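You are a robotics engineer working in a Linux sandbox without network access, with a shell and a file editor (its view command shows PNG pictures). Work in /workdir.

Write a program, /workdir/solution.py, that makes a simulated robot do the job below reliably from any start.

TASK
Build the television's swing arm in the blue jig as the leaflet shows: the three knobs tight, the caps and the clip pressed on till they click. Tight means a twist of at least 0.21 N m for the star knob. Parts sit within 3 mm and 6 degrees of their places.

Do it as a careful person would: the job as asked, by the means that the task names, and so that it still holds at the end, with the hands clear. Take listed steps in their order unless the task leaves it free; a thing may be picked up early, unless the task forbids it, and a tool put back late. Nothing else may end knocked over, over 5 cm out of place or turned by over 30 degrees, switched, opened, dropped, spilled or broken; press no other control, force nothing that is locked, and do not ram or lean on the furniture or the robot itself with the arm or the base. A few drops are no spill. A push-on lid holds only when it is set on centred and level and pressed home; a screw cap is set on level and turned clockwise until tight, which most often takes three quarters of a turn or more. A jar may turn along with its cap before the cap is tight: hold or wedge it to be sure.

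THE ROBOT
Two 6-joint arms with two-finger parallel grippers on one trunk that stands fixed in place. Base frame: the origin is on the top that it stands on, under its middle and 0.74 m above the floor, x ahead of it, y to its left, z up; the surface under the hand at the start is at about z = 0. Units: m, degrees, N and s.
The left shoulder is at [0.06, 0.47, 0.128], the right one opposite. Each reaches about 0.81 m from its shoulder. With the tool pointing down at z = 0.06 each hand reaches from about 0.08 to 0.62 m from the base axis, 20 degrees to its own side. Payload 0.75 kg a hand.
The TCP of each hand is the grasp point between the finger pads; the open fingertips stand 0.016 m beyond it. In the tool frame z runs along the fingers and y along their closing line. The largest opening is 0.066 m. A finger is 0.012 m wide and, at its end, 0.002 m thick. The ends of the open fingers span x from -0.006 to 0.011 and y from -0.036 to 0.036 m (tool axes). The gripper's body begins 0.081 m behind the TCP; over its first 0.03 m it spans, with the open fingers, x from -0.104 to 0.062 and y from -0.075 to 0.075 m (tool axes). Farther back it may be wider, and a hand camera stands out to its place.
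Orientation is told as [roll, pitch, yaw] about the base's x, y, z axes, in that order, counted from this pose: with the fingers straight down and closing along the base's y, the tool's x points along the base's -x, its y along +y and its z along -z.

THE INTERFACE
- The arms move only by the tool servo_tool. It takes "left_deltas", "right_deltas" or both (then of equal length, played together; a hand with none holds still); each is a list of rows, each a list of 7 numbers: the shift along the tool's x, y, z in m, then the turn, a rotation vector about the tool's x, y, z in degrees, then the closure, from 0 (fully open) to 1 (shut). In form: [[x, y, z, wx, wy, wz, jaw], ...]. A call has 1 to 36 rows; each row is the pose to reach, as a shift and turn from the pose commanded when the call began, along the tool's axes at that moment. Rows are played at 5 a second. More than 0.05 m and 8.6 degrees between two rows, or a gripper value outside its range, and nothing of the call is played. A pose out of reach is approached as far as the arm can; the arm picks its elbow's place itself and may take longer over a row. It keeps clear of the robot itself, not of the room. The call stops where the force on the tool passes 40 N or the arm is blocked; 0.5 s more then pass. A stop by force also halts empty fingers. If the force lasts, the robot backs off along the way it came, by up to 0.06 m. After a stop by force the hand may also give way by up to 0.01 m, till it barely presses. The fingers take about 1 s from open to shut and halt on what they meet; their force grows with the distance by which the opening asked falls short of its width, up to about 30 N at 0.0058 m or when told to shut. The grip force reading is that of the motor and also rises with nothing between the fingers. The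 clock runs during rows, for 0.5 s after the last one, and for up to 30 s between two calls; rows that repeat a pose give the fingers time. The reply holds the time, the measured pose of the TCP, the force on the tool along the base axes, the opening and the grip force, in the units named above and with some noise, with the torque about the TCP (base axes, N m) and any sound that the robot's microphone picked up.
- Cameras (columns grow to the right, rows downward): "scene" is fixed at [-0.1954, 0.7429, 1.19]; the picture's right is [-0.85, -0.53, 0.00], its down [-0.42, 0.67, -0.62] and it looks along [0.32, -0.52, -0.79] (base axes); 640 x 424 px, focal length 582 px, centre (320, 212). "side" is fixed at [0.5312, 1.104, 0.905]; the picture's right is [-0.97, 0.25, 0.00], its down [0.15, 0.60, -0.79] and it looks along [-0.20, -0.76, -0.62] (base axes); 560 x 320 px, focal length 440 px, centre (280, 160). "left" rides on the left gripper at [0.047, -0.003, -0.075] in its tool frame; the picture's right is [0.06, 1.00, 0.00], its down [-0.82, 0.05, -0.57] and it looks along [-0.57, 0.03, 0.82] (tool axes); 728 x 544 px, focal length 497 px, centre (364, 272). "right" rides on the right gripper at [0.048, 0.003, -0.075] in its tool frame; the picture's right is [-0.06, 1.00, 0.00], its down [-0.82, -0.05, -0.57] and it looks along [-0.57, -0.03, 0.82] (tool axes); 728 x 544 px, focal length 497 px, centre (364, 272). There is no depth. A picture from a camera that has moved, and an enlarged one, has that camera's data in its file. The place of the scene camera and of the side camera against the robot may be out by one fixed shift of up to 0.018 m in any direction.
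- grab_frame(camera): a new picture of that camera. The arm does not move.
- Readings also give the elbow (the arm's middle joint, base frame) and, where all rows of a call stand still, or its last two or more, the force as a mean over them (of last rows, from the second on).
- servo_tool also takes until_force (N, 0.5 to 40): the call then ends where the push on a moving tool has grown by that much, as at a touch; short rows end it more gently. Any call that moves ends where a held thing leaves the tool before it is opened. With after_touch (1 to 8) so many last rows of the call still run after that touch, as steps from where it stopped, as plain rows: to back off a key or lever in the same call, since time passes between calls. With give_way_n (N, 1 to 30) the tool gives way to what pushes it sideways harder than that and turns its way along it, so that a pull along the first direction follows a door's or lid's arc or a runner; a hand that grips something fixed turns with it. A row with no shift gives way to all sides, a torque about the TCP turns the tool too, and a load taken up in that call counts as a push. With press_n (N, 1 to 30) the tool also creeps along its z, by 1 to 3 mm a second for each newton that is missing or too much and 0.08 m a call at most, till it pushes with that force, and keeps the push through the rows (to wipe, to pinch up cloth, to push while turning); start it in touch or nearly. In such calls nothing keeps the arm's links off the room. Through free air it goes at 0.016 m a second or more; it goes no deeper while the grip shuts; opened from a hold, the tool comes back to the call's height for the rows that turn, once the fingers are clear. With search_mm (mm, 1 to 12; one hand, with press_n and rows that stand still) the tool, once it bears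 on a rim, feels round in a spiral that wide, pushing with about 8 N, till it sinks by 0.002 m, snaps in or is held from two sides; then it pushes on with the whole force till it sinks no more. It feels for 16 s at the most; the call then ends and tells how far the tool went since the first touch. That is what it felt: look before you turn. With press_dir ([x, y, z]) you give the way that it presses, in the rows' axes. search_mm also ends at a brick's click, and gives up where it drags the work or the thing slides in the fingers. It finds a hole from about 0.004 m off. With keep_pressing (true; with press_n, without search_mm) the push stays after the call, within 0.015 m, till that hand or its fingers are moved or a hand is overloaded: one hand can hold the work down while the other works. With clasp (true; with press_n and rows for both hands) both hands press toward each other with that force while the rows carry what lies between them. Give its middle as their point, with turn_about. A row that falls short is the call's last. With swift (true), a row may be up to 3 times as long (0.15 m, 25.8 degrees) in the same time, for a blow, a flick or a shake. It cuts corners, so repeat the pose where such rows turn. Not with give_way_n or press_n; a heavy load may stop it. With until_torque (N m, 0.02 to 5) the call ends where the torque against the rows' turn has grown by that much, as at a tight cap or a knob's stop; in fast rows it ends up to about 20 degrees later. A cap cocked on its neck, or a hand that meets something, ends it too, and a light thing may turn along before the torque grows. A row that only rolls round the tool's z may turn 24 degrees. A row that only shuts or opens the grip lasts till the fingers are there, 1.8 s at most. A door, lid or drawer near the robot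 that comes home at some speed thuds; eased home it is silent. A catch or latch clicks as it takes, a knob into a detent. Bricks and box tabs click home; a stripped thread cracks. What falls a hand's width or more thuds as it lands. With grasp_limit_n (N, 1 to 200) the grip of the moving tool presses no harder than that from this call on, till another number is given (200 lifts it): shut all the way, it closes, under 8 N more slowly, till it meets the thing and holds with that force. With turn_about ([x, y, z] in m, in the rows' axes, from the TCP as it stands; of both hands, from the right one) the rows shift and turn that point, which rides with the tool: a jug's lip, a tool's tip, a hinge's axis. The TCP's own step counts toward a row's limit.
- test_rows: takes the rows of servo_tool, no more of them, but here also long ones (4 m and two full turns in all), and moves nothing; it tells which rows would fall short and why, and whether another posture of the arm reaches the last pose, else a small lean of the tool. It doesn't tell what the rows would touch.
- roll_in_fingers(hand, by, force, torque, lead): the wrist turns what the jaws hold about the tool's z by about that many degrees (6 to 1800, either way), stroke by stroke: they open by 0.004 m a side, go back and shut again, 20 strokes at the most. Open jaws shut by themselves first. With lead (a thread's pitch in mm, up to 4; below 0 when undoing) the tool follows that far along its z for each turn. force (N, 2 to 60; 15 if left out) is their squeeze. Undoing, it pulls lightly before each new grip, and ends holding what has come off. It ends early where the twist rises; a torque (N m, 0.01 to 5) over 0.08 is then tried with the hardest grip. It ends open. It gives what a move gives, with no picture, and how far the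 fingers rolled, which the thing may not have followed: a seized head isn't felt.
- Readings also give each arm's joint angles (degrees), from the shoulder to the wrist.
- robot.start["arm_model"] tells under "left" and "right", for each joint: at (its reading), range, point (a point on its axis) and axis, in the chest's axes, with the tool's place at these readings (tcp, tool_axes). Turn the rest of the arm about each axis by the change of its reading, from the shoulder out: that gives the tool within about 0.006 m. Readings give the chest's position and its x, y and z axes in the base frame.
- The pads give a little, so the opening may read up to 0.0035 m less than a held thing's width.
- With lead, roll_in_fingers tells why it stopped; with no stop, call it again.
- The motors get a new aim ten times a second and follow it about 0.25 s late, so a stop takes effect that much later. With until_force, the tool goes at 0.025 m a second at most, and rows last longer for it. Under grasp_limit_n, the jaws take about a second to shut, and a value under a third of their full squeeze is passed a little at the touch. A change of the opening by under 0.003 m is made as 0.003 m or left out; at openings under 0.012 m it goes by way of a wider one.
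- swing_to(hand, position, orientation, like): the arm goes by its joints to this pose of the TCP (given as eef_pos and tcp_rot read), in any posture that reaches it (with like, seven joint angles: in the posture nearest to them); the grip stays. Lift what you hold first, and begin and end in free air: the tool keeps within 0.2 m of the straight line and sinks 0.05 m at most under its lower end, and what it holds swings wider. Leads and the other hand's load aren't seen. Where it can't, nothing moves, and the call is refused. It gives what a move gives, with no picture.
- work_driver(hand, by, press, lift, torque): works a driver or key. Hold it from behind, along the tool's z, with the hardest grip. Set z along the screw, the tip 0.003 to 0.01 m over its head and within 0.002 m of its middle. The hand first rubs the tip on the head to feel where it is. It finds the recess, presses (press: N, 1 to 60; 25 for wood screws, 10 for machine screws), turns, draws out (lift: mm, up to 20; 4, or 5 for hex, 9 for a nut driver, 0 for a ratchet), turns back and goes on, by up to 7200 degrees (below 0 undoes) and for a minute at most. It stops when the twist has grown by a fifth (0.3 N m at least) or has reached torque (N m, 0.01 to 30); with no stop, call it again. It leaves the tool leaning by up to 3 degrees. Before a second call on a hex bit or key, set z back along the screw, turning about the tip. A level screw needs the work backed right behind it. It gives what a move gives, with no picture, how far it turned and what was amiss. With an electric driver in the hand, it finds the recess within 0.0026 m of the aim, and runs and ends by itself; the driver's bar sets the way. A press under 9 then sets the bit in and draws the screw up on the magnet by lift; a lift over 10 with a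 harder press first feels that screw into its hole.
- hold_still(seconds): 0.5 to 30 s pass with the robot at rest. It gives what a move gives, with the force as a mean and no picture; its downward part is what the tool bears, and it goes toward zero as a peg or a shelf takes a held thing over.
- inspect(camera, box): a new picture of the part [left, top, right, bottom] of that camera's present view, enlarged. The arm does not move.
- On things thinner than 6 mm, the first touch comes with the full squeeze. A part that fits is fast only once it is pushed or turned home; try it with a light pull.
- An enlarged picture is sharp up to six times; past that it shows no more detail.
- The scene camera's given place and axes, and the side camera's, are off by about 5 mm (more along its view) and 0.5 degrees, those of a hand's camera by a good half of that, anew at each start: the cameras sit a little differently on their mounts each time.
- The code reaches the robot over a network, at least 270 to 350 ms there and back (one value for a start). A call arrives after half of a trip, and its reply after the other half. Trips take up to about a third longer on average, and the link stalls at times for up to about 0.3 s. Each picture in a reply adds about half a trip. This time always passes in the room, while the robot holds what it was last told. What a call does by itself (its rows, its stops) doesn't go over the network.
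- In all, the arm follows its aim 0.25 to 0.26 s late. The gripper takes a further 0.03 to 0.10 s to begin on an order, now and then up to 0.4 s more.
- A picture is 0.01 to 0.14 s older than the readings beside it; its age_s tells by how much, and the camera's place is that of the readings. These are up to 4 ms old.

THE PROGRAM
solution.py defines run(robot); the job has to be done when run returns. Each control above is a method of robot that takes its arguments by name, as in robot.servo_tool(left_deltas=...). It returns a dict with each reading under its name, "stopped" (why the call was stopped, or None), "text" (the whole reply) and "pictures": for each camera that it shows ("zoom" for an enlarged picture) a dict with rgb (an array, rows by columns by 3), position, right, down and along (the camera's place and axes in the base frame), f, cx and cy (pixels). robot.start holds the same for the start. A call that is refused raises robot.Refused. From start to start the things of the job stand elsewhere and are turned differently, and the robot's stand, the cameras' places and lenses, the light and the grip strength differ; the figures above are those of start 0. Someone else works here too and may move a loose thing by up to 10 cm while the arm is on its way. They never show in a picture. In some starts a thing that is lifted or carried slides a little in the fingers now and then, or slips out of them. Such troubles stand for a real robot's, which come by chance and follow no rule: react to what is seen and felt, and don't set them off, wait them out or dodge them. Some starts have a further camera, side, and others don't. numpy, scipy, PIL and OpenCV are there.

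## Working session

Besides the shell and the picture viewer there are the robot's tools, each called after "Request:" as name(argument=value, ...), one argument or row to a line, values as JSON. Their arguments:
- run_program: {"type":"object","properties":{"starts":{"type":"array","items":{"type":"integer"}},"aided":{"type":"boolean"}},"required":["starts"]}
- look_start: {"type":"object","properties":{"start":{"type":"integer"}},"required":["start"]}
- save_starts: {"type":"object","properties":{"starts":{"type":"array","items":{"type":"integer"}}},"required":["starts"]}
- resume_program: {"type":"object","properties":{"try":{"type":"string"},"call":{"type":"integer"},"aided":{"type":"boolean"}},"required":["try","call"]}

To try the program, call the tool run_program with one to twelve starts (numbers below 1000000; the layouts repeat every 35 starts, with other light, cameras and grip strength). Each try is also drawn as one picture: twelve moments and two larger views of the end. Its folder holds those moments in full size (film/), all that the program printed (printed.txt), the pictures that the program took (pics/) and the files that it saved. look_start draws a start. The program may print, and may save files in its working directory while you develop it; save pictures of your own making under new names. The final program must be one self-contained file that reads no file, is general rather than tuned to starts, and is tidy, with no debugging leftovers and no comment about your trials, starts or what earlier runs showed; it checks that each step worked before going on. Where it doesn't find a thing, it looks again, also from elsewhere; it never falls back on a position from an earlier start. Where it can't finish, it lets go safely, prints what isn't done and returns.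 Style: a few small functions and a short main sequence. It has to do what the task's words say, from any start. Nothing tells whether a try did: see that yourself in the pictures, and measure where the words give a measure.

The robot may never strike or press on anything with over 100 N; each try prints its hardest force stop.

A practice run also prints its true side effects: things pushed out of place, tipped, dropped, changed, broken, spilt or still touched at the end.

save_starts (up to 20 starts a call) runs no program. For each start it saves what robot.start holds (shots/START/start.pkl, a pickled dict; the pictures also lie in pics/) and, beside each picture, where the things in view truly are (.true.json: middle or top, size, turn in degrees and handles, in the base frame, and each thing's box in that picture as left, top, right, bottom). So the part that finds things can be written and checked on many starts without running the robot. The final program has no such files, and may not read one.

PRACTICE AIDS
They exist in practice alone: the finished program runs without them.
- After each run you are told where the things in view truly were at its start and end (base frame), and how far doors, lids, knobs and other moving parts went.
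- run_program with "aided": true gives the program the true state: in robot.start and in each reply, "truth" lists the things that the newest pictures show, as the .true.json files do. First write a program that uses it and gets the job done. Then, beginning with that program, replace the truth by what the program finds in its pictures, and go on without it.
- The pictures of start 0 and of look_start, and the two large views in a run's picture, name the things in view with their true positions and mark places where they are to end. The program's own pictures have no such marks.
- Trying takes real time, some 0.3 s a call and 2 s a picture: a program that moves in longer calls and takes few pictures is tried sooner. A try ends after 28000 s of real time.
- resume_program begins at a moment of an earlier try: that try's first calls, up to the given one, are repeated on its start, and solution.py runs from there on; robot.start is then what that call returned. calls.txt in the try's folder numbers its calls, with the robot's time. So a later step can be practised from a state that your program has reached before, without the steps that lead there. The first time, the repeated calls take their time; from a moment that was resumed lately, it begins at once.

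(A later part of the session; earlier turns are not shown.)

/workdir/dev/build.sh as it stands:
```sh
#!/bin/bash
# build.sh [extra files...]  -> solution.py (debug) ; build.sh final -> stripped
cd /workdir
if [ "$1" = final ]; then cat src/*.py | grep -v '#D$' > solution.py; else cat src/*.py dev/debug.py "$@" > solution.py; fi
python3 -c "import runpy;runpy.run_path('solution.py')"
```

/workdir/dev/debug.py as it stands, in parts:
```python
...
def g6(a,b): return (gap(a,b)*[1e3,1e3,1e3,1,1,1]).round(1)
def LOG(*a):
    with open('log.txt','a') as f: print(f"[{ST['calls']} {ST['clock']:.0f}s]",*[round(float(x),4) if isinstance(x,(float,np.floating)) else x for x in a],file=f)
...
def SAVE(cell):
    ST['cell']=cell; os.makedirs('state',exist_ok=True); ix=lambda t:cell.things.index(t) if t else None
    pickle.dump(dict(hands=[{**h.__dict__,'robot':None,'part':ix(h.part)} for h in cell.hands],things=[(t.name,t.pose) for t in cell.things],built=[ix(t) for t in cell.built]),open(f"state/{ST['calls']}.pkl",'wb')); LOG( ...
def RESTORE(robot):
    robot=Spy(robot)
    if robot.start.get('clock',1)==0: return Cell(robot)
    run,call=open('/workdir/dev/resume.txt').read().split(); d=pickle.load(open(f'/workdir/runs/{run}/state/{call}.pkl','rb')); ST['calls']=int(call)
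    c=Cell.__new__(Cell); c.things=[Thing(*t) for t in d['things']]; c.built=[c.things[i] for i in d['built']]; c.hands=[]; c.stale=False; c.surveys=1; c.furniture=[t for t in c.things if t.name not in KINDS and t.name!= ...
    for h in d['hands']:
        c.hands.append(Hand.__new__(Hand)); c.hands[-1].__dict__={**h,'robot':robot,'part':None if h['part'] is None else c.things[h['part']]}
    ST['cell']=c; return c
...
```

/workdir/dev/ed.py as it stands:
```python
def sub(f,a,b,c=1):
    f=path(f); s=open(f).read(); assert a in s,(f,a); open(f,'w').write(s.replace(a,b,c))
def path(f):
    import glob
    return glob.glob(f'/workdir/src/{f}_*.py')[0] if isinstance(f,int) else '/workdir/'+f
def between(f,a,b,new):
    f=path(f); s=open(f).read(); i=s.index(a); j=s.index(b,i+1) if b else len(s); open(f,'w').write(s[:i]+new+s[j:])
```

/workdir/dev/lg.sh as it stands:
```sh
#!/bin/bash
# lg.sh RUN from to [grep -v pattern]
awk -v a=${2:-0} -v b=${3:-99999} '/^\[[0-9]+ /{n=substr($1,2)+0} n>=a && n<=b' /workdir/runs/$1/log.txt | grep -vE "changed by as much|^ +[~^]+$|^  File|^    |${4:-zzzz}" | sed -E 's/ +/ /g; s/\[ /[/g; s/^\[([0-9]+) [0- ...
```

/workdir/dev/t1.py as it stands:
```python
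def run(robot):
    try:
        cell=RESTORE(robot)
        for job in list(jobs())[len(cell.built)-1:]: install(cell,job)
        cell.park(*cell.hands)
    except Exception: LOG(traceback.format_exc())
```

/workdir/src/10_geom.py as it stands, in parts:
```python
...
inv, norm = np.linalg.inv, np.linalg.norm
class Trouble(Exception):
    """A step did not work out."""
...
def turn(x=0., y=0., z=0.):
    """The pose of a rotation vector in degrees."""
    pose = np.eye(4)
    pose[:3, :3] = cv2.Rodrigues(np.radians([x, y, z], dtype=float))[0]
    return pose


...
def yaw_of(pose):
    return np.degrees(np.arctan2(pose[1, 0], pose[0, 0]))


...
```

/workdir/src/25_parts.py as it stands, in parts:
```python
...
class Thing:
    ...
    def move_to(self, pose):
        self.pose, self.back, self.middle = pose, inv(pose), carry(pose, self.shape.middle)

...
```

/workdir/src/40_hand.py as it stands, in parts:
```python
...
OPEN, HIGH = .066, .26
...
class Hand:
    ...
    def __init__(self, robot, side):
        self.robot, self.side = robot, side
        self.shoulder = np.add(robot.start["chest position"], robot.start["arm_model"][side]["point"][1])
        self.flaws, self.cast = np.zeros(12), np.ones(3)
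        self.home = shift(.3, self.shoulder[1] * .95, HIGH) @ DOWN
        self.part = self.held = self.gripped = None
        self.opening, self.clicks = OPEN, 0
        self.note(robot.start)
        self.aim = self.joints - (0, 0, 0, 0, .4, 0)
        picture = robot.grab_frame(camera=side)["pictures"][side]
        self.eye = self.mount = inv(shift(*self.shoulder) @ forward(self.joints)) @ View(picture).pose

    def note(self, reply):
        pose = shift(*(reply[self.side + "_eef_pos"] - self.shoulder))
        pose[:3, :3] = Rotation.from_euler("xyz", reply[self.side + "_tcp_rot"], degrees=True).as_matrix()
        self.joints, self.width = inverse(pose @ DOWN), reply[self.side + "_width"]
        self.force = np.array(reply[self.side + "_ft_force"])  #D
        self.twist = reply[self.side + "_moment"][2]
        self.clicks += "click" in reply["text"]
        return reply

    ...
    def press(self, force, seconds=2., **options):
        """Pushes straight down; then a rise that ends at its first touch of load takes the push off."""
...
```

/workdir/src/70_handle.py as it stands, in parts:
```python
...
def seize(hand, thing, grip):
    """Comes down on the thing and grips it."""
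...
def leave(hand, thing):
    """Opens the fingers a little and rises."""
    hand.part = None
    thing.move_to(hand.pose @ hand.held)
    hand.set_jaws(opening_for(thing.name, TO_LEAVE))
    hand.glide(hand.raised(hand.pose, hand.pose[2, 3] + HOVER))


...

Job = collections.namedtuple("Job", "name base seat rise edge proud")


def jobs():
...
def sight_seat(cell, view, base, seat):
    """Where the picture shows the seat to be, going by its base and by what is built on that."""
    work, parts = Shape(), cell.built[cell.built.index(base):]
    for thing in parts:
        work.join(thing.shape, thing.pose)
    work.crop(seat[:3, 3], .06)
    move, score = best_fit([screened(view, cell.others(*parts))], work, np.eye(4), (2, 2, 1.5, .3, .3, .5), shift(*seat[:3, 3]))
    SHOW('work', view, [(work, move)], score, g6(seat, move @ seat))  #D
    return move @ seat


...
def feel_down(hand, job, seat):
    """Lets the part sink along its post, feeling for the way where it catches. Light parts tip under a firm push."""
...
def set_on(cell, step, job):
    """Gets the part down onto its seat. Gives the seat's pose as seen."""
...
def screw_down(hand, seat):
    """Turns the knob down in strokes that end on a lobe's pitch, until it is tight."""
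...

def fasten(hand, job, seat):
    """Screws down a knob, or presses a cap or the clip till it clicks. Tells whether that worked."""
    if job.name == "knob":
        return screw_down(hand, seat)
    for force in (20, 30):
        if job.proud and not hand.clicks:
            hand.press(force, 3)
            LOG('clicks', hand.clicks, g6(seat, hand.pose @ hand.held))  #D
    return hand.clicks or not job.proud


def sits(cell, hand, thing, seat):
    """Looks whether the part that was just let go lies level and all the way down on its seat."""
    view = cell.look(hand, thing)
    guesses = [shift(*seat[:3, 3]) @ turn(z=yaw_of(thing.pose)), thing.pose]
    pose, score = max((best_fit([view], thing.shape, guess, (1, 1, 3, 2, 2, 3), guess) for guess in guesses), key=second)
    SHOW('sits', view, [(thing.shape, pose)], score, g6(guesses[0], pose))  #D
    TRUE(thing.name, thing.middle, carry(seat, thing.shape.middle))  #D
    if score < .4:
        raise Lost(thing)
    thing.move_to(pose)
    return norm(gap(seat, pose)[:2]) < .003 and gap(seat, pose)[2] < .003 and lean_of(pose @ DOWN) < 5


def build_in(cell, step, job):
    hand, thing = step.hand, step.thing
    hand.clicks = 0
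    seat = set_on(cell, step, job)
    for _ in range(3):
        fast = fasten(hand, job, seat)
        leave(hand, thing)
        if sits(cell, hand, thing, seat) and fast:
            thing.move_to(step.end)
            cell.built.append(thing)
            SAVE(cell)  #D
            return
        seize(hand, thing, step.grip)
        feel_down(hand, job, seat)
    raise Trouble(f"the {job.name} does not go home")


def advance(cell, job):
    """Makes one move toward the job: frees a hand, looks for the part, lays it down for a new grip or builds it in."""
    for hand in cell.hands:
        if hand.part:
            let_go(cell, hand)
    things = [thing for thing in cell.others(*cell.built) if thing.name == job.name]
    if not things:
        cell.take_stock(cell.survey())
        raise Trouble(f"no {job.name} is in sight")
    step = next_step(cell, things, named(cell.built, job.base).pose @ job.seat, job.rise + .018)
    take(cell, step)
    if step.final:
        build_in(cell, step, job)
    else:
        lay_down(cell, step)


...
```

```bash
cd /workdir && ls runs | tail -12 && dev/lg.sh 021_start7 | tail -150
```

```text
016_start8
017_start0
017_start12
017_start3
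017_start7
017_start8
018_start12
018_start3
018_start7
019_start12
020_start12
021_start7
590 down [2.2 2.6 0.9 0.6 1.9 -0.4]
591 pressed [285.014 -69.302 141.89 ] [4.9 6.4 26.2] [4.32, 6.3, 24.77]
592 eased [285.015 -69.302 141.892] [-5.2 -7.8 -4.5]
592 clicks 0 [3.7 1.7 0.4 2.1 1. -0.5]
593 pressed [285.382 -68.972 141.873] [1.1 0.4 35.8] [2.06, 1.63, 29.75]
594 eased [285.381 -68.872 141.873] [-6.2 -7.9 -4.4]
594 clicks 0 [4.5 2.8 0.3 4.4 -0.5 0.4]
597 a_sits 0.6734 [2.9 3.6 0.6 6.4 -2.6 0. ]
598 stage 20 [0.3 -0.2 21.6 0.3 -0.1 -0.2]
599 stage 5 [-0.3 -0.4 9.1 0.5 -0.2 -0.1]
600 dipped [-0.1 -0.3 -0.1 0.3 -0.1 0.1]
601 width 0.015 [0.2 -1.9 -1.6 -0.2 0.1 0.1]
601 down [2.9 3.6 0.6 5.2 -0.6 0.3]
602 pressed [283.953 -70.166 141.451] [4.2 2.7 28.1] [3.11, 1.28, 23.83]
603 eased [283.952 -70.065 141.351] [-2.4 -4.2 0.2]
603 clicks 0 [4.5 3.2 -0.2 6.5 -1.5 0.9]
604 SOUND heard: pop
604 pressed [286.649 -68.606 141.644] [4.7 3.2 34.1] [3.4, 3.32, 30.07]
605 eased [287.05 -67.908 141.461] [-2.1 -2.2 0.1]
605 clicks 0 [8.3 6.1 -0.1 9.3 -3.6 0.8]
606 SOUND heard: snap
608 a_sits 0.8146 [4. 4.7 1.5 14.9 -9. 0.4]
609 stage 20 [-0.4 -0.1 22.8 0.5 -0.2 0. ]
610 stage 5 [1.3 0.8 12.5 0.8 -0.9 0.2]
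612 dipped [2.4 1. 0.3 0.3 -0.8 0.1]
613 width 0.0135 [1.6 1.6 -0.4 0.4 -0.6 0.6]
613 down [4. 4.7 1.5 13.6 -7. 0.8]
613 TROUBLE the cap does not go home
614 SOUND heard: pop
618 TROUBLE the cap has got lost
625 cap [(array([0.411, -0.088, 0.005]), 0.88)]
625 step cap right -0.56 final [0.411 -0.088 -0.001] 9.6616 [0.279 -0.074 0.126] 10.0 [58.722 28.267 65.891 2.371 98.193 18.796]
628 a_take 0.8472 [-0.4 -0.1 1.8 -0.1 -0.2 -0.1]
629 stage 20 [-0.7 0.4 15.1 -0.2 0.4 -0.1]
630 stage 5 [-0.9 -0.8 3.4 0. 0.1 0. ]
631 dipped [-0.8 -1.8 0.9 0.2 -0.2 0. ]
632 width 0.0141 [-0.8 -1.8 0.9 0.2 -0.2 0. ]
635 a_held 0.8547 [0.4 0.2 0. -0.4 0. -0.3]
635 b_work 0.5999 [-0.6 1.7 -0.7 -0. -0.8 -2.6]
636 stage 16 [-1.7 0.4 23.3 0.9 -0.8 0.1]
637 stage 10 [0.1 -0.3 8.4 -0.2 0. -0.2]
638 stage 5 [0.4 -1.2 6.5 -0.3 0.2 -0.3]
639 again [0.6 -0.3 2.8 0.1 0.1 0.2]
642 dipped [0.6 -0.2 2.9 0.8 -0.3 0.2]
643 wiggled [0.5 0.1 -6.8 -0.4 0.3 0.3]
643 down [0.5 0.1 4.2 -0.4 0.3 0.3]
644 a_held 0.6774 [1.4 0.1 -1. -0.2 7.1 -0.1]
644 DOWN cap [-0.4 -0.1 5.4 -4.7 6. 0.3]
645 SOUND heard: snap
645 pressed [281.06 -69.593 142.256] [4.6 6.5 26.7] [4.85, 6.21, 24.63]
646 eased [281.168 -69.494 142.366] [-6.2 -10.6 -5. ]
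646 clicks 0 [0.4 0.6 -0.1 -3.8 5.7 0.2]
647 pressed [281.326 -69.725 142.297] [2.6 -0.4 36.1] [2.41, 1.92, 29.75]
648 eased [281.428 -69.728 142.281] [-4.4 -10.7 -5.8]
648 clicks 0 [1.1 1.2 -0.3 -1.4 4.1 0.3]
651 a_sits 0.6982 [0.9 0.8 3.7 -1.7 2.9 -0.1]
652 stage 20 [-0.4 -0.5 25.7 0.7 -0.5 -0. ]
653 stage 5 [0.2 0.7 5.4 0.5 -0.1 -0.3]
654 dipped [0.2 0.7 -3.1 0.1 0.1 -0.3]
655 width 0.0138 [0.6 0.5 -3.1 0.1 0.1 -0.4]
655 down [0.9 0.8 3.7 -1.7 3.7 0.3]
656 pressed [284.035 -68.209 142.643] [6.2 8.9 27.1] [5.29, 8.04, 24.33]
657 eased [284.034 -68.108 142.643] [-7.2 -11.4 -7. ]
657 clicks 0 [1.4 1.1 3.1 -0.1 2.9 0.2]
658 pressed [283.92 -68.539 142.726] [4.6 3.6 36.4] [3.71, 3.9, 30.26]
659 eased [284.021 -68.542 142.711] [-6.6 -10.1 -5.4]
659 clicks 0 [1.8 1.2 3. 2.1 1.4 -0.1]
662 a_sits 0.735 [1.7 0.6 4.1 -0.5 0.8 -0. ]
663 stage 20 [0.2 0.2 25.1 0.9 -0.6 -0.4]
664 stage 5 [-1.1 -0.3 5.2 -0. -0.2 0.1]
665 dipped [-1.1 -0.3 0.8 0.1 -0.3 0.2]
666 width 0.0138 [-1.1 -0.8 -1.7 -0.4 -0. 0.3]
666 down [1.7 0.6 4.1 -0.5 1.6 -0.2]
667 pressed [282.266 -69.531 144.462] [4.8 5.8 27. ] [4.79, 5.74, 23.99]
668 eased [282.164 -69.429 144.462] [-6.7 -11.6 -7.1]
668 clicks 0 [1.9 1.3 3.4 0.8 0.8 -0.3]
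669 pressed [282.542 -69.567 142.584] [2.1 2.3 37.2] [2.73, 2.73, 29.93]
670 eased [282.542 -69.568 142.484] [-5.2 -8.8 -5.4]
670 clicks 0 [2.7 1.9 1.3 3.3 -0.9 -0.5]
673 a_sits 0.6988 [1.8 1.1 4.3 1.2 -1.4 0.4]
674 stage 20 [2. -0.2 29. 1. -0.8 0.1]
675 stage 5 [-0.9 0.2 5.5 -0.1 -0. 0.1]
676 dipped [-2.2 -0.6 -4.3 -0.6 0.4 -0.2]
677 width 0.0129 [-2.1 -1.5 -4.3 -0.8 0.5 -0.3]
677 down [1.8 1.1 4.3 1.2 -0.6 -0.2]
677 TROUBLE the cap does not go home
678 SOUND heard: pop
681 TROUBLE the cap has got lost
688 cap [(array([0.39 , -0.202, 0.005]), 0.88)]
688 step cap right -0.55 final [0.39 -0.202 -0.001] 9.6879 [0.279 -0.074 0.126] 10.0 [58.722 28.267 65.891 2.371 98.193 18.796]
690 a_take 0.8776 [-0.8 -0. 2.4 -0.1 -0.2 -0.1]
691 stage 20 [-1.1 -0.7 16.3 -0.3 0.3 0.1]
692 stage 5 [-0.3 0.1 6.3 0.1 -0.2 0.1]
693 dipped [-0. -0. -1. -0. -0.1 0.1]
694 width 0.0138 [-0.1 -0. -1.1 0.1 0. 0.1]
697 a_held 0.8623 [-0.2 0.1 0.5 0.1 0.1 0. ]
697 b_work 0.62 [1.3 1.9 -0.5 0.8 -1.8 -0.8]
698 stage 16 [-0.2 -2.5 15.5 -0.3 -0.1 0.3]
699 stage 10 [-2.4 -0.2 10.4 0.1 -0.1 0. ]
700 stage 5 [0.7 -0.9 5.5 0.1 0. 0. ]
701 again [0.9 -0.8 3.3 -0.2 0.1 0. ]
704 dipped [0.8 -1. 3.2 0.3 -0.3 0.1]
705 wiggled [0.5 -0.2 -6.2 -0.8 0.5 -0.2]
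705 down [0.5 -0.2 4.8 -0.8 0.5 -0.2]
706 a_held 0.7056 [0.5 0. -1.9 0.2 -1.7 0.1]
706 DOWN cap [0.4 0.1 6.6 -0. -1.1 -0.1]
707 SOUND heard: snap
707 pressed [283.418 -69.283 142.067] [4.1 7.3 27.8] [3.37, 5.95, 24.49]
708 eased [283.417 -69.186 142.051] [-6.2 -10.9 -6.2]
708 clicks 0 [0.7 0.7 1.5 1. -1.5 -0.3]
709 pressed [283.571 -69.323 142.108] [2.1 2.2 37.9] [2.26, 2.26, 30.04]
710 eased [283.673 -69.324 142.208] [-3.7 -7.6 -4. ]
710 clicks 0 [1.4 1.3 1.5 3.7 -3.3 -0.4]
713 a_sits 0.6551 [1.8 1.9 1.4 5.6 -3.4 0.2]
714 stage 20 [0.5 0.4 24.6 0.6 -0.1 -0.3]
715 stage 5 [0.9 -0.9 10.1 0.5 -0.5 0.1]
716 dipped [1.2 -1. -1.1 -0.1 -0.2 0.2]
717 width 0.0132 [0.9 -0.5 -1.1 -0. -0.2 0.2]
717 down [1.8 1.9 1.4 4.8 -1.6 -0.1]
718 pressed [284.644 -69.736 143.083] [3.3 4.5 26.3] [3.11, 4.58, 24.15]
719 eased [284.643 -69.636 142.983] [-3. -5.1 -0.6]
719 clicks 0 [2.5 1.7 0.8 6. -2.3 -0.2]
720 pressed [284.082 -69.836 142.913] [1.4 1.2 38.3] [1.01, 0.84, 30.37]
721 SOUND heard: pop
721 eased [284.182 -69.536 143.114] [-2.5 -4.1 1.3]
721 clicks 0 [2.5 2.4 0.8 8.1 -3.6 0.3]
722 SOUND heard: snap
724 a_sits 0.8428 [1.3 2.6 2.5 9.8 -5.9 0.9]
725 stage 20 [1.3 0.5 22.6 0.6 -0.4 -0.2]
726 stage 5 [-0.6 -0. 8.9 0.6 -0. 0. ]
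727 dipped [-0.4 0.4 0.3 0.4 -0. 0. ]
728 width 0.0138 [-0.3 -0.4 -1.5 0.1 0.1 0.1]
728 down [1.3 2.6 2.5 9. -4.1 0.9]
729 pressed [282.633 -70.155 144.138] [2.6 3.2 26.6] [2.36, 2.63, 23.91]
730 eased [282.634 -70.155 144.037] [-2.5 -3.4 0.8]
730 clicks 0 [2. 3. 2.2 10.1 -4.8 0.9]
731 SOUND heard: pop
731 pressed [284.299 -69.025 143.763] [1.9 0.9 38.3] [2.18, 1.43, 30.43]
732 eased [284.107 -68.928 143.772] [-0.7 -1.7 2. ]
732 clicks 0 [4. 5. 2. 12.7 -6.5 1.1]
735 a_sits 0.9308 [0.7 4. 3.4 16. -9.9 0.7]
736 stage 20 [0.2 0.6 23.6 0.4 -0.2 -0.1]
737 stage 5 [0.2 1.4 11.2 1. -0.7 0.3]
738 dipped [0.4 1.4 0.7 0.5 -0.4 0.2]
739 width 0.0135 [1.6 0.7 0.3 0.5 -0.5 0.3]
739 down [0.7 4. 3.4 15.1 -8.1 1.1]
739 TROUBLE the cap does not go home
739 Traceback (most recent call last):
<run_path>.Trouble: the cap does not go home
```

```bash
cd /workdir && cat dev/lib.py dev/p1.py dev/v9.py dev/rep.sh dev/f1.py dev/mont.py; grep -i "heard" runs/021_start7/replies.txt | cut -c1-900 | head -5
```

```text
import glob, pickle, json, sys, os, time
sys.path.insert(0,'/workdir/dev')
for f in sorted(glob.glob('/workdir/src/*.py')): exec(compile(open(f).read(),f,'exec'))
from mont import mont
LOG=SHOW=TRUE=lambda *a,**k:None
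np.set_printoptions(suppress=True,linewidth=200,precision=4)
def load(run):
    start,L=pickle.load(open(f'/workdir/runs/{run}/log.pkl','rb')); V={}
    for l in L:
        if l[0] in('snap','zoom'):
            r=l[4] if l[0]=='snap' else l[3]; p=dict(list(r['pictures'].values())[0]); p['rgb']=cv2.imread(f'/workdir/runs/{run}/{l[2]}.png')[...,::-1].copy()
            v=View(p); v.cam=l[1]; v.name=l[2]; v.read=l[3]; v.truth=r.get('truth'); V[l[2]]=v
    return start,V
def draw(view,items,crop=True,size=None,pad=15):
    pts=[view.trace(view.lines(s,T),T)[0] for s,T in items]; allp=np.concatenate(pts); H,W=view.rgb.shape[:2]
    x0,y0,w,h=0,0,W,H
    if crop and len(allp):
        c=(allp.min(0)+allp.max(0))/2; e=(allp.max(0)-allp.min(0))+2*pad; w=max(e[0],e[1]*4/3); h=w*3/4; x0,y0=c[0]-w/2,c[1]-h/2
    k=(size or 728)/w
    im=cv2.warpAffine(np.ascontiguousarray(view.rgb[...,::-1]),np.array([[k,0,-x0*k],[0,k,-y0*k]]),(int(w*k+.5),int(h*k+.5)),flags=cv2.INTER_CUBIC)
    im=(255*(im/255.)**.7).astype(np.uint8)
    for p,col in zip(pts,[(0,255,0),(255,0,255),(255,255,0),(0,255,255)]*9):
        for u,v in p: cv2.circle(im,(int((u-x0)*k*16),int((v-y0)*k*16)),10,col,-1,cv2.LINE_AA,4)
    return im
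def refine(make,par,free,obs,rounds=(3,2,1.5,1,1)):
    """obs: list of [view,pose,slack]; joint fit of shape parameters and per-view poses"""
    from scipy.spatial import cKDTree
    par=dict(par); p0=dict(par); prior=[o[1].copy() for o in obs]; n=len(free)
    for sp in rounds:
        cache={}
        N=n+6*len(obs); A=np.eye(N); b=np.zeros(N); A[:n,:n]/=4; b[:n]=-np.array([par[k]-p0[k] for k in free])/4; sc=[]
        for i,(v,T,sl) in enumerate(obs):
            kw=getattr(v,'kw',{})
            if str(kw) not in cache: cache[str(kw)]=make(**{**par,**kw}),[make(**{**par,**kw,k:par[k]+.05}) for k in free]
            S,Sd=cache[str(kw)]; ln=v.lines(S,T)
            if len(ln[0])<8: sc.append(0); continue
            J,off,w=edge_terms(v,ln,T,sp); scale=np.array(sl)*([MM]*3+[np.pi/180]*3); Jp=np.zeros((len(off),n)); sc.append(w.mean())
            for j,D in enumerate(Sd):
                P,t=D.outline(carry(inv(T),v.pose[:3,3])); _,idx=cKDTree(np.c_[P,t*.01]).query(np.c_[ln[0],ln[1]*.01])
                d=P[idx]-ln[0]; tm=unit(t[idx]+ln[1]); d-=tm*(d*tm).sum(1,keepdims=True); d[norm(d,axis=1)>.4*MM]=0
                Jp[:,j]=(J[:,:3]*d).sum(1)/.05
            Jf=np.c_[Jp,J*scale]; ix=np.r_[:n,n+6*i:n+6*i+6]
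            A[np.ix_(ix,ix)]+=Jf.T*w@Jf; b[ix]+=Jf.T*w@off
            b[ix[n:]]-=gap(np.eye(4),inv(prior[i])@T)/MM**np.array([1,1,1,0,0,0])/sl
        x=np.linalg.solve(A,b)
        for j,k in enumerate(free): par[k]+=x[j]
        for i,o in enumerate(obs):
            s=x[n+6*i:n+6*i+6]*o[2]; o[1]=o[1]@shift(*s[:3]*MM)@turn(*s[3:])
    print({k:round(float(par[k]),2) for k in free},np.round(sc[:12],2))
    return par

import inspect
def defaults(f): return {k:p.default for k,p in inspect.signature(f).parameters.items()}
DOWN_=turn(y=180)
def tool_of(r,side):
    T=shift(*r[side+'_eef_pos']); T[:3,:3]=Rotation.from_euler('xyz',r[side+'_tcp_rot'],degrees=True).as_matrix(); return T@DOWN_
def g6(a,b): return gap(a,b)*[1e3,1e3,1e3,1,1,1]
def load_survey(run):
    out,truth=pickle.load(open(f'/workdir/runs/{run}/survey.pkl','rb')); hands=[]; views={}
    for side,o in out.items():
        h=Hand.__new__(Hand); h.side=side; h.shoulder=o.get('shoulder',np.array([.06,.47 if side=='left' else -.47,.128])); h.flaws=np.zeros(12); h.drift=np.eye(4); h.eye=h.mount=o['mount']; h.part=None; h.width=OPEN
        vs=[]
        for png,j in o['views']:
            v=View(dict(rgb=cv2.imdecode(png,1),f=o.get('f',497),cx=364,cy=272,position=(0,0,0),right=(1,0,0),down=(0,1,0),along=(0,0,1)))
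            v.joints=j; v.fingers=finger_shape(OPEN,.8); v.hand=h; vs.append(h.placed(v))
        h.joints=j; hands.append(h); views[h]=vs
    return hands,views,truth
def calibrated(run):
    hands,V,truth=load_survey(run); views=sum(V.values(),[])
    for h in hands: find_eye(h,V[h]); [h.placed(v) for v in V[h]]
    return hands,views,find_jig(hands,views),truth
def mosaic(views,frame=np.eye(4),xr=(-.15,.85),yr=(-1,1),res=.003):
    G=np.mgrid[xr[1]:xr[0]:-res,yr[1]:yr[0]:-res,0:1].transpose(1,2,3,0)[:,:,0]; G=carry(frame,G); im=np.zeros(G.shape,np.uint8); best=np.full(G.shape[:2],9.)
    for v in views:
        d=norm(G-v.pose[:3,3],axis=2); ok=d<best; ok[ok]=v.shows(G[ok]); c,r=v.project(G[ok]).round().astype(int).T; im[ok]=v.rgb[r,c,::-1]; best[ok]=d[ok]
    return im
RUNS=['011_start%d'%k for k in(0,3,5,8,11,12,21,22)]+['010_start16','010_start26']
def offline_cell(run):
    f=f'/tmp/cell_{run}.pkl'
    if not os.path.exists(f):
        hands,views,jig,truth=calibrated(run); pickle.dump(([h.__dict__ for h in hands],[(t.name,t.pose) for t in find_things(views,find_furniture(hands,views,jig))]),open(f,'wb'))
    hs,ts=pickle.load(open(f,'rb')); c=Cell.__new__(Cell); c.hands=[Hand.__new__(Hand) for _ in hs]
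    for h,d in zip(c.hands,hs): h.__dict__=d; h.home=shift(.3, h.shoulder[1] * .95, HIGH) @ DOWN
    c.things=[Thing(*t) for t in ts]; c.built=c.things[:1]; return c
import lib
from lib import *
def say(*a): a[0]=='step' and print(a[1],a[2][0],round(a[3],1),a[4][:1],'%d>%d'%(a[6],a[8]),*(a[7][:2]*100).astype(int) if not a[4] else '',end=' | ')
lib.LOG=say
first=int(sys.argv[1])
for run in sys.argv[2:] or RUNS:
    c=offline_cell(run); print('\n',run,end=' ')
    for n,job in enumerate(jobs()):
        t=time.time(); goal=named(c.built,job.base).pose@job.seat; ts=[x for x in c.others(*c.built) if x.name==job.name]
        try:
          for k in range(4*(n>=first)):
            s=next_step(c,ts,goal,job.rise+.018); s.thing.move_to(s.end); ts=[s.thing]
            if s.final: break
        except (Trouble,IndexError) as e: print('FAIL',job.name,'tabdown'*bool(ts and ts[0].pose[2,0]>0),end=' ')
        if ts: ts[0].move_to(goal); c.built.append(ts[0])
        if time.time()-t>8: print('%ds'%(time.time()-t),end=' ')
from lib import *
import e0
ims=[]
for run in sys.argv[1:]:
    hands,views,jig,truth=calibrated(run); t=time.time()
    things=find_things(views,find_furniture(hands,views,jig)); print(run,'time',round(time.time()-t,1),[(t.name,g6(np.eye(4),inv(jig)@t.pose).round()) for t in things if t.name in('leaflet')])
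    bad=[]
    for n,T in e0.truth_things(truth):
        d=min([(norm(gap(T,t.pose)[:3])*1e3,t.pose[2,2]) for t in things if t.name==n]+[(999,0)])
        if d[0]>5 or d[1]<.99: bad.append((n,T[:2,3],np.round(d,2)))
    tp=[t for t in truth if 'plate' in t['name']][0]
    print('  BAD',bad,'plate',tp['centre'],tp['yaw'],tp['tilt'],[(t.middle.round(3),round(np.degrees(np.arccos(t.pose[2,2]))),round(t.pose[2,0],2)) for t in things if t.name=='plate'])
    for th in things:
        if th.name in('plate',):
            v=best_views([screened(v,[t for t in things if t is not th]) for v in views],th.pose[:3,3]*(1,1,0),th.shape.radius*.7); ims+=[draw(v,[(th.shape,th.pose)],True,300) for v in (v*2)[:2]]
mont(ims,5,300,'/workdir/view/%s.png'%sys.argv[1])
#!/bin/bash
# rep.sh RUN side from to
awk -v a=$3 -v b=$4 '$1>=a && $1<=b' /workdir/runs/$1/replies.txt | python3 -c "
import sys,re
s='$2'; o='left' if s=='right' else 'right'
for l in sys.stdin:
    p=[x.strip() for x in l.split('|')]
    p=[x.replace(s+'_','') for x in p if x and not x.startswith((o,'chest')) and 'elbow' not in x and 'joints allow' not in x]
    print(re.sub(r\"'press_dir': \[[^]]*\]\",'',' | '.join(p))[:${5:-420}])
"
from lib import *
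def dview(f):
    d=pickle.load(open(glob.glob(f'/workdir/runs/{f}*.pkl')[0],'rb'))
    v=View(dict(rgb=cv2.imdecode(d['png'],1),f=d['f'],cx=0,cy=0,position=(0,0,0),right=(1,0,0),down=(0,1,0),along=(0,0,1))); v.centre=d['centre']; v.pose=d['pose']
    v.screens=[Thing(n,p,finger_shape(d['width'],.8) if n=='fingers' else None) for n,p in d['screens']]; v.hand=Hand.__new__(Hand); v.hand.cast=d['cast']; return v,d
if __name__=='__main__':
  ims=[]
  for f in sys.argv[1:]:
    v,d=dview(f); n,P=d['items'][0]; t=time.time()
    Q,s=best_fit([v],SHAPES[n],P,np.array([2,.4,2,1,5,2]),d['tool']@PAD); print(f,s,g6(P,Q),time.time()-t); ims.append(draw(v,[(SHAPES[n],Q)],True,500))
  mont(ims)
import sys, cv2, numpy as np
def mont(files,cols=3,w=520,out='/workdir/view/a.png',labels=None):
    ims=[]
    for n,f in enumerate(files):
        im=cv2.imread(f) if isinstance(f,str) else f
        im=cv2.resize(im,(w,int(w*im.shape[0]/im.shape[1])),interpolation=cv2.INTER_AREA if w<im.shape[1] else cv2.INTER_CUBIC)
        t=labels[n] if labels else (f.split('/')[-1][:-4] if isinstance(f,str) else '')
        cv2.putText(im,str(t),(4,16),0,0.5,(0,0,255),1); ims.append(im)
    h=max(i.shape[0] for i in ims)
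    ims=[np.pad(i,((0,h-i.shape[0]),(0,0),(0,0))) for i in ims]
    while len(ims)%cols: ims.append(ims[0]*0)
    cv2.imwrite(out,np.vstack([np.hstack(ims[k:k+cols]) for k in range(0,len(ims),cols)]))
if __name__=='__main__': mont(sys.argv[3:],int(sys.argv[1]),int(sys.argv[2]))
580 servo_tool {'right_deltas': 15, 'press_n': 20, 'press_dir': [-0.19594614424251763, 0.04790280032820601, 0.9794439393233317]} clock: 1420.8 | left_eef_pos: [0.2952, 0.4516, 0.2653] | left_tcp_rot: [-1.0, -4.7, 2.0] | left_ft_force: [0.3, -0.9, 1.2] | left_mean force: [0.67, -1.12, 0.4] | left_moment: [0.08, -0.04, 0.02] | left_width: 0.0639 | left_grasp_force: 0.1 | left_joint angles: [4.1, -25.9, 0.0, 108.2, 0.5, 93.1, 6.0] | left_elbow: [-0.017, 0.475, 0.4239] | right_eef_pos: [0.2891, -0.0771, 0.1454] | right_tcp_rot: [-1.9, 8.9, 38.0] | right_ft_force: [3.7, 4.2, 26.7] | right_mean force: [3.54, 4.12, 21.26] | right_moment: [-0.16, 0.27, -0.03] | right_width: 0.0132 | right_grasp_force: 24.9 | right_joint angles: [59.1, 26.6, 0.0, 68.6, 1.4, 93.9, 20.9] | right_elbow: [0.1559, -0.3089, 0.37] | right joints allow a turn about the tool's z of: [150.0, -190.0] | chest position: [0.00
583 servo_tool {'right_deltas': 1, 'until_force': 0.5} clock: 1427.2 | left_eef_pos: [0.2952, 0.4517, 0.2653] | left_tcp_rot: [-1.0, -4.7, 2.0] | left_ft_force: [0.5, -1.3, 0.3] | left_moment: [0.07, -0.06, 0.02] | left_width: 0.0639 | left_grasp_force: 0.0 | left_joint angles: [4.1, -25.9, 0.0, 108.2, 0.5, 93.1, 6.0] | left_elbow: [-0.0172, 0.4759, 0.424] | right_eef_pos: [0.2891, -0.0776, 0.1451] | right_tcp_rot: [-0.9, 6.2, 38.1] | right_ft_force: [-4.9, -7.5, -2.7] | right_moment: [0.26, -0.17, 0.02] | right_width: 0.0132 | right_grasp_force: 24.8 | right_joint angles: [59.1, 24.2, 0.0, 72.1, 1.4, 89.7, 20.9]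 | right_elbow: [0.1509, -0.3181, 0.3768] | right joints allow a turn about the tool's z of: [150.0, -190.0] | chest position: [0.0001, -0.0, 0.1279] | chest axes: [[1.0, 0.0, 0.0], [0.0, 1.0, 0.0], [0.0, 0.0, 1.0]] | heard: pop | stopped in row 1 (right hand): the force on the t
584 servo_tool {'right_deltas': 1} clock: 1428.9 | left_eef_pos: [0.2952, 0.4516, 0.2653] | left_tcp_rot: [-1.0, -4.7, 2.0] | left_ft_force: [0.1, -0.6, 1.4] | left_mean force: [0.8, -1.27, 0.51] | left_moment: [0.08, -0.04, 0.02] | left_width: 0.0639 | left_grasp_force: 0.1 | left_joint angles: [4.1, -25.9, 0.0, 108.2, 0.5, 93.1, 6.0] | left_elbow: [-0.017, 0.475, 0.4238] | right_eef_pos: [0.2881, -0.0773, 0.1457] | right_tcp_rot: [-0.9, 6.3, 38.1] | right_ft_force: [-5.2, -8.4, -3.8] | right_mean force: [-5.24, -8.35, -4.18] | right_moment: [0.3, -0.09, 0.01] | right_width: 0.0231 | right_grasp_force: 0.2 | right_joint angles: [59.2, 24.2, 0.0, 72.1, 1.4, 89.9, 20.9] | right_elbow: [0.1509, -0.3181, 0.3768] | right joints allow a turn about the tool's z of: [150.0, -190.0] | chest position: [0.0001, -0.0, 0.1279] | chest axes: [[1.0, 0.0, 0.0], [0.0, 1.0, 0.0], [0.0, 0.0, 1.0]] | heard
604 servo_tool {'right_deltas': 15, 'press_n': 30, 'press_dir': [-0.08889429686644117, -0.03649863866068026, 0.9953721180345259]} clock: 1479.9 | left_eef_pos: [0.2952, 0.4517, 0.2653] | left_tcp_rot: [-1.0, -4.7, 2.0] | left_ft_force: [0.7, -1.5, 0.2] | left_mean force: [0.71, -1.2, 0.43] | left_moment: [0.06, -0.05, 0.06] | left_width: 0.0639 | left_grasp_force: 0.1 | left_joint angles: [4.1, -25.9, 0.0, 108.2, 0.5, 93.1, 6.0] | left_elbow: [-0.017, 0.475, 0.4238] | right_eef_pos: [0.2917, -0.0776, 0.1434] | right_tcp_rot: [3.0, 1.8, 39.7] | right_ft_force: [4.7, 3.2, 34.1] | right_mean force: [3.4, 3.32, 30.07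] | right_moment: [-0.78, 0.27, 0.1] | right_width: 0.0153 | right_grasp_force: 25.5 | right_joint angles: [58.0, 20.7, 0.0, 77.9, 3.4, 82.3, 17.8] | right_elbow: [0.1459, -0.3328, 0.388] | right joints allow a turn about the tool's z of: [150.0, -190.0] | chest position: [0.0001
606 servo_tool {'right_deltas': 1} clock: 1482.5 | left_eef_pos: [0.2952, 0.4516, 0.2653] | left_tcp_rot: [-1.0, -4.7, 2.0] | left_ft_force: [-0.1, -0.3, -0.3] | left_mean force: [0.66, -1.12, 0.43] | left_moment: [0.07, -0.02, 0.03] | left_width: 0.0639 | left_grasp_force: 0.1 | left_joint angles: [4.1, -25.9, 0.0, 108.2, 0.5, 93.1, 6.0] | left_elbow: [-0.017, 0.475, 0.4238] | right_eef_pos: [0.2921, -0.0769, 0.1433] | right_tcp_rot: [3.0, 1.7, 39.5] | right_ft_force: [-2.0, -4.6, -1.4] | right_mean force: [-2.16, -4.03, -1.62] | right_moment: [0.25, -0.11, 0.02] | right_width: 0.0222 | right_grasp_force: 0.0 | right_joint angles: [57.9, 20.8, 0.0, 77.8, 3.4, 82.1, 18.0] | right_elbow: [0.146, -0.3331, 0.3871] | right joints allow a turn about the tool's z of: [150.0, -190.0] | chest position: [0.0001, -0.0, 0.1279] | chest axes: [[1.0, 0.0, 0.0], [0.0, 1.0, 0.0], [0.0, 0.0, 1.0]] | hea
```

```bash
cd /workdir/dev && python3 - <<'E'
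from ed import *
sub(40,'''self.opening, self.clicks = OPEN, 0''','''self.opening, self.snaps = OPEN, 0''')
sub(40,'''        self.clicks += "click" in reply["text"]
''','''        sounds = reply["text"].partition("heard:")[2].partition("\\n")[0]
        self.snaps += sounds.count("snap") + sounds.count("click") - sounds.count("pop")
''')
between(70,'def fasten','def sits','''def fasten(hand, job, seat):
    """Screws down a knob, or presses a cap or the clip till it clicks. Tells whether that worked."""
    if job.name == "knob":
        return screw_down(hand, seat)
    for force in (12, 20, 28):
        if job.proud and hand.snaps < 1:
            hand.press(force, 3)
            LOG('snaps', hand.snaps, g6(seat, hand.pose @ hand.held))  #D
    return True


''')
between(70,'def build_in','def advance','''def build_in(cell, step, job):
    hand, thing = step.hand, step.thing
    hand.snaps = 0
    seat = set_on(cell, step, job)
    for again in range(3):
        if again:
            seize(hand, thing, step.grip)
            feel_down(hand, job, seat)
        fast = fasten(hand, job, seat)
        leave(hand, thing)
        sits(cell, hand, thing, seat) if job.name in SNAP_FITS else 0  #D
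        if hand.snaps > 0 if job.name in SNAP_FITS else sits(cell, hand, thing, seat) and fast:
            thing.move_to(step.end @ turn(z=yaw_of(inv(step.end) @ thing.pose) * (job.name == "knob")))
            cell.built.append(thing)
            SAVE(cell)  #D
            return
    raise Trouble(f"the {job.name} does not go home")


''')
sub(70,'''Job = collections.namedtuple("Job", "name base seat rise edge proud")
''','''Job = collections.namedtuple("Job", "name base seat rise edge proud")
SNAP_FITS = "cap", "clip"
''')
sub(70,'(2, 2, 1.5, .3, .3, .5)','(2, 2, 1.5, .3, .3, 1.5)')
E
cd /workdir && dev/build.sh dev/t1.py && cat dev/resume.txt
```

```text
017_start7 529
```

Request:
resume_program(
  try="017_start7",
  call=529,
  aided=true,
)

```text
start 7: the program ran to its end; ended at 1275 s after 1 calls; force stops 0; side effects: none; picture: runs/022_start7/film.png
truly, at the start (base frame, m): nylon washer middle [0.213, -0.214, 0.02], turned 97.0 degrees; flanged bush middle [0.483, -0.358, 0.012], turned -113.0 degrees; long arm middle [0.339, 0.34, 0.035], turned 6.0 degrees; steel washer middle [0.277, -0.207, 0.02], turned 97.0 degrees; nylon washer middle [0.221, -0.278, 0.02], turned 97.0 degrees; flanged bush middle [0.463, -0.04, 0.012], turned 67.0 degrees; short arm middle [0.109, 0.26, 0.035], turned -85.0 degrees; steel washer middle [0.285, -0.27, 0.02], turned 97.0 degrees; nylon washer middle [0.229, -0.341, 0.02], turned 97.0 degrees; flanged bush middle [0.425, -0.131, 0.012], turned -23.0 degrees; swivel head middle [0.535, 0.4, 0.02], turned -56.0 degrees; steel washer middle [0.292, -0.334, 0.02], turned 97.0 degrees; television plate middle [0.425, 0.207, 0.013], turned -94.0 degrees; star knob middle [0.39, -0.07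, 0.009], turned 95.0 degrees; star knob middle [0.43, -0.201, 0.009], turned 65.0 degrees; star knob middle [0.096, -0.207, 0.009], turned 138.0 degrees
truly, at the end (base frame, m): long arm middle [0.271, 0.136, 0.077], turned -104.0 degrees; steel washer middle [0.302, -0.031, 0.124], turned 42.0 degrees; short arm middle [0.279, 0.018, 0.106], turned -64.0 degrees; swivel head middle [0.286, -0.043, 0.119], turned -143.0 degrees; television plate middle [0.425, 0.207, 0.013], turned -94.0 degrees; star knob middle [0.302, -0.031, 0.134], turned 112.0 degrees; star knob middle [0.254, 0.069, 0.105], turned -11.0 degrees; star knob middle [0.288, 0.205, 0.077], turned -15.0 degrees; lock cap middle [0.166, -0.054, 0.008], turned 152.0 degrees; lock cap middle [0.405, 0.024, 0.008], turned -165.0 degrees; cable clip middle [0.43, 0.108, 0.008], turned -178.0 degrees; plate stand middle [0.417, 0.455, 0.012], turned -90.0 degrees; peg board middle [0.246, -0.279, 0.012], turned -84.0 degrees
```

```bash
cd /workdir && tail -5 runs/022_start7/log.txt; sed -i "s/c.hands\[-1\].__dict__={\*\*h,/c.hands[-1].__dict__={'snaps':0,**h,/" dev/debug.py && dev/build.sh dev/t1.py && grep -c "'snaps':0" solution.py
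```

```text
  File "solution.py", line 595, in note
    self.snaps += sounds.count("snap") + sounds.count("click") - sounds.count("pop")
    ^^^^^^^^^^
AttributeError: 'Hand' object has no attribute 'snaps'

1
```

Request:
resume_program(
  try="017_start7",
  call=529,
  aided=true,
)

```text
start 7: the program ran to its end; ended at 1793 s after 166 calls; force stops 1, the hardest at 40 N; side effects: none; picture: runs/023_start7/film.png
truly, at the start (base frame, m): nylon washer middle [0.213, -0.214, 0.02], turned 97.0 degrees; flanged bush middle [0.483, -0.358, 0.012], turned -113.0 degrees; long arm middle [0.339, 0.34, 0.035], turned 6.0 degrees; steel washer middle [0.277, -0.207, 0.02], turned 97.0 degrees; nylon washer middle [0.221, -0.278, 0.02], turned 97.0 degrees; flanged bush middle [0.463, -0.04, 0.012], turned 67.0 degrees; short arm middle [0.109, 0.26, 0.035], turned -85.0 degrees; steel washer middle [0.285, -0.27, 0.02], turned 97.0 degrees; nylon washer middle [0.229, -0.341, 0.02], turned 97.0 degrees; flanged bush middle [0.425, -0.131, 0.012], turned -23.0 degrees; swivel head middle [0.535, 0.4, 0.02], turned -56.0 degrees; steel washer middle [0.292, -0.334, 0.02], turned 97.0 degrees; television plate middle [0.425, 0.207, 0.013], turned -94.0 degrees; star knob middle [0.39, -0.07, 0.009], turned 95.0 degrees; star knob middle [0.43, -0.201, 0.009], turned 65.0 degrees; star knob middle [0.096, -0.207, 0.009], turned 138.0 degrees
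truly, at the end (base frame, m): long arm middle [0.271, 0.138, 0.077], turned -104.0 degrees; steel washer middle [0.303, -0.029, 0.124], turned 44.0 degrees; nylon washer middle [0.255, 0.07, 0.065], turned 132.0 degrees; short arm middle [0.279, 0.02, 0.106], turned -64.0 degrees; steel washer middle [0.255, 0.07, 0.094], turned 122.0 degrees; swivel head middle [0.287, -0.042, 0.119], turned -140.0 degrees; steel washer middle [0.288, 0.205, 0.065], turned 123.0 degrees; television plate middle [0.265, -0.059, 0.13], turned -140.0 degrees; star knob middle [0.303, -0.03, 0.134], turned 114.0 degrees; star knob middle [0.254, 0.07, 0.105], turned -11.0 degrees; star knob middle [0.288, 0.205, 0.077], turned -15.0 degrees; lock cap middle [0.28, -0.073, 0.136], turned -32.0 degrees; lock cap middle [0.255, -0.044, 0.136], turned -134.0 degrees; cable clip middle [0.272, 0.138, 0.063], turned 75.0 degrees; plate stand middle [0.417, 0.455, 0.012], turned -90.0 degrees; peg board middle [0.246, -0.279, 0.012], turned -84.0 degrees
```

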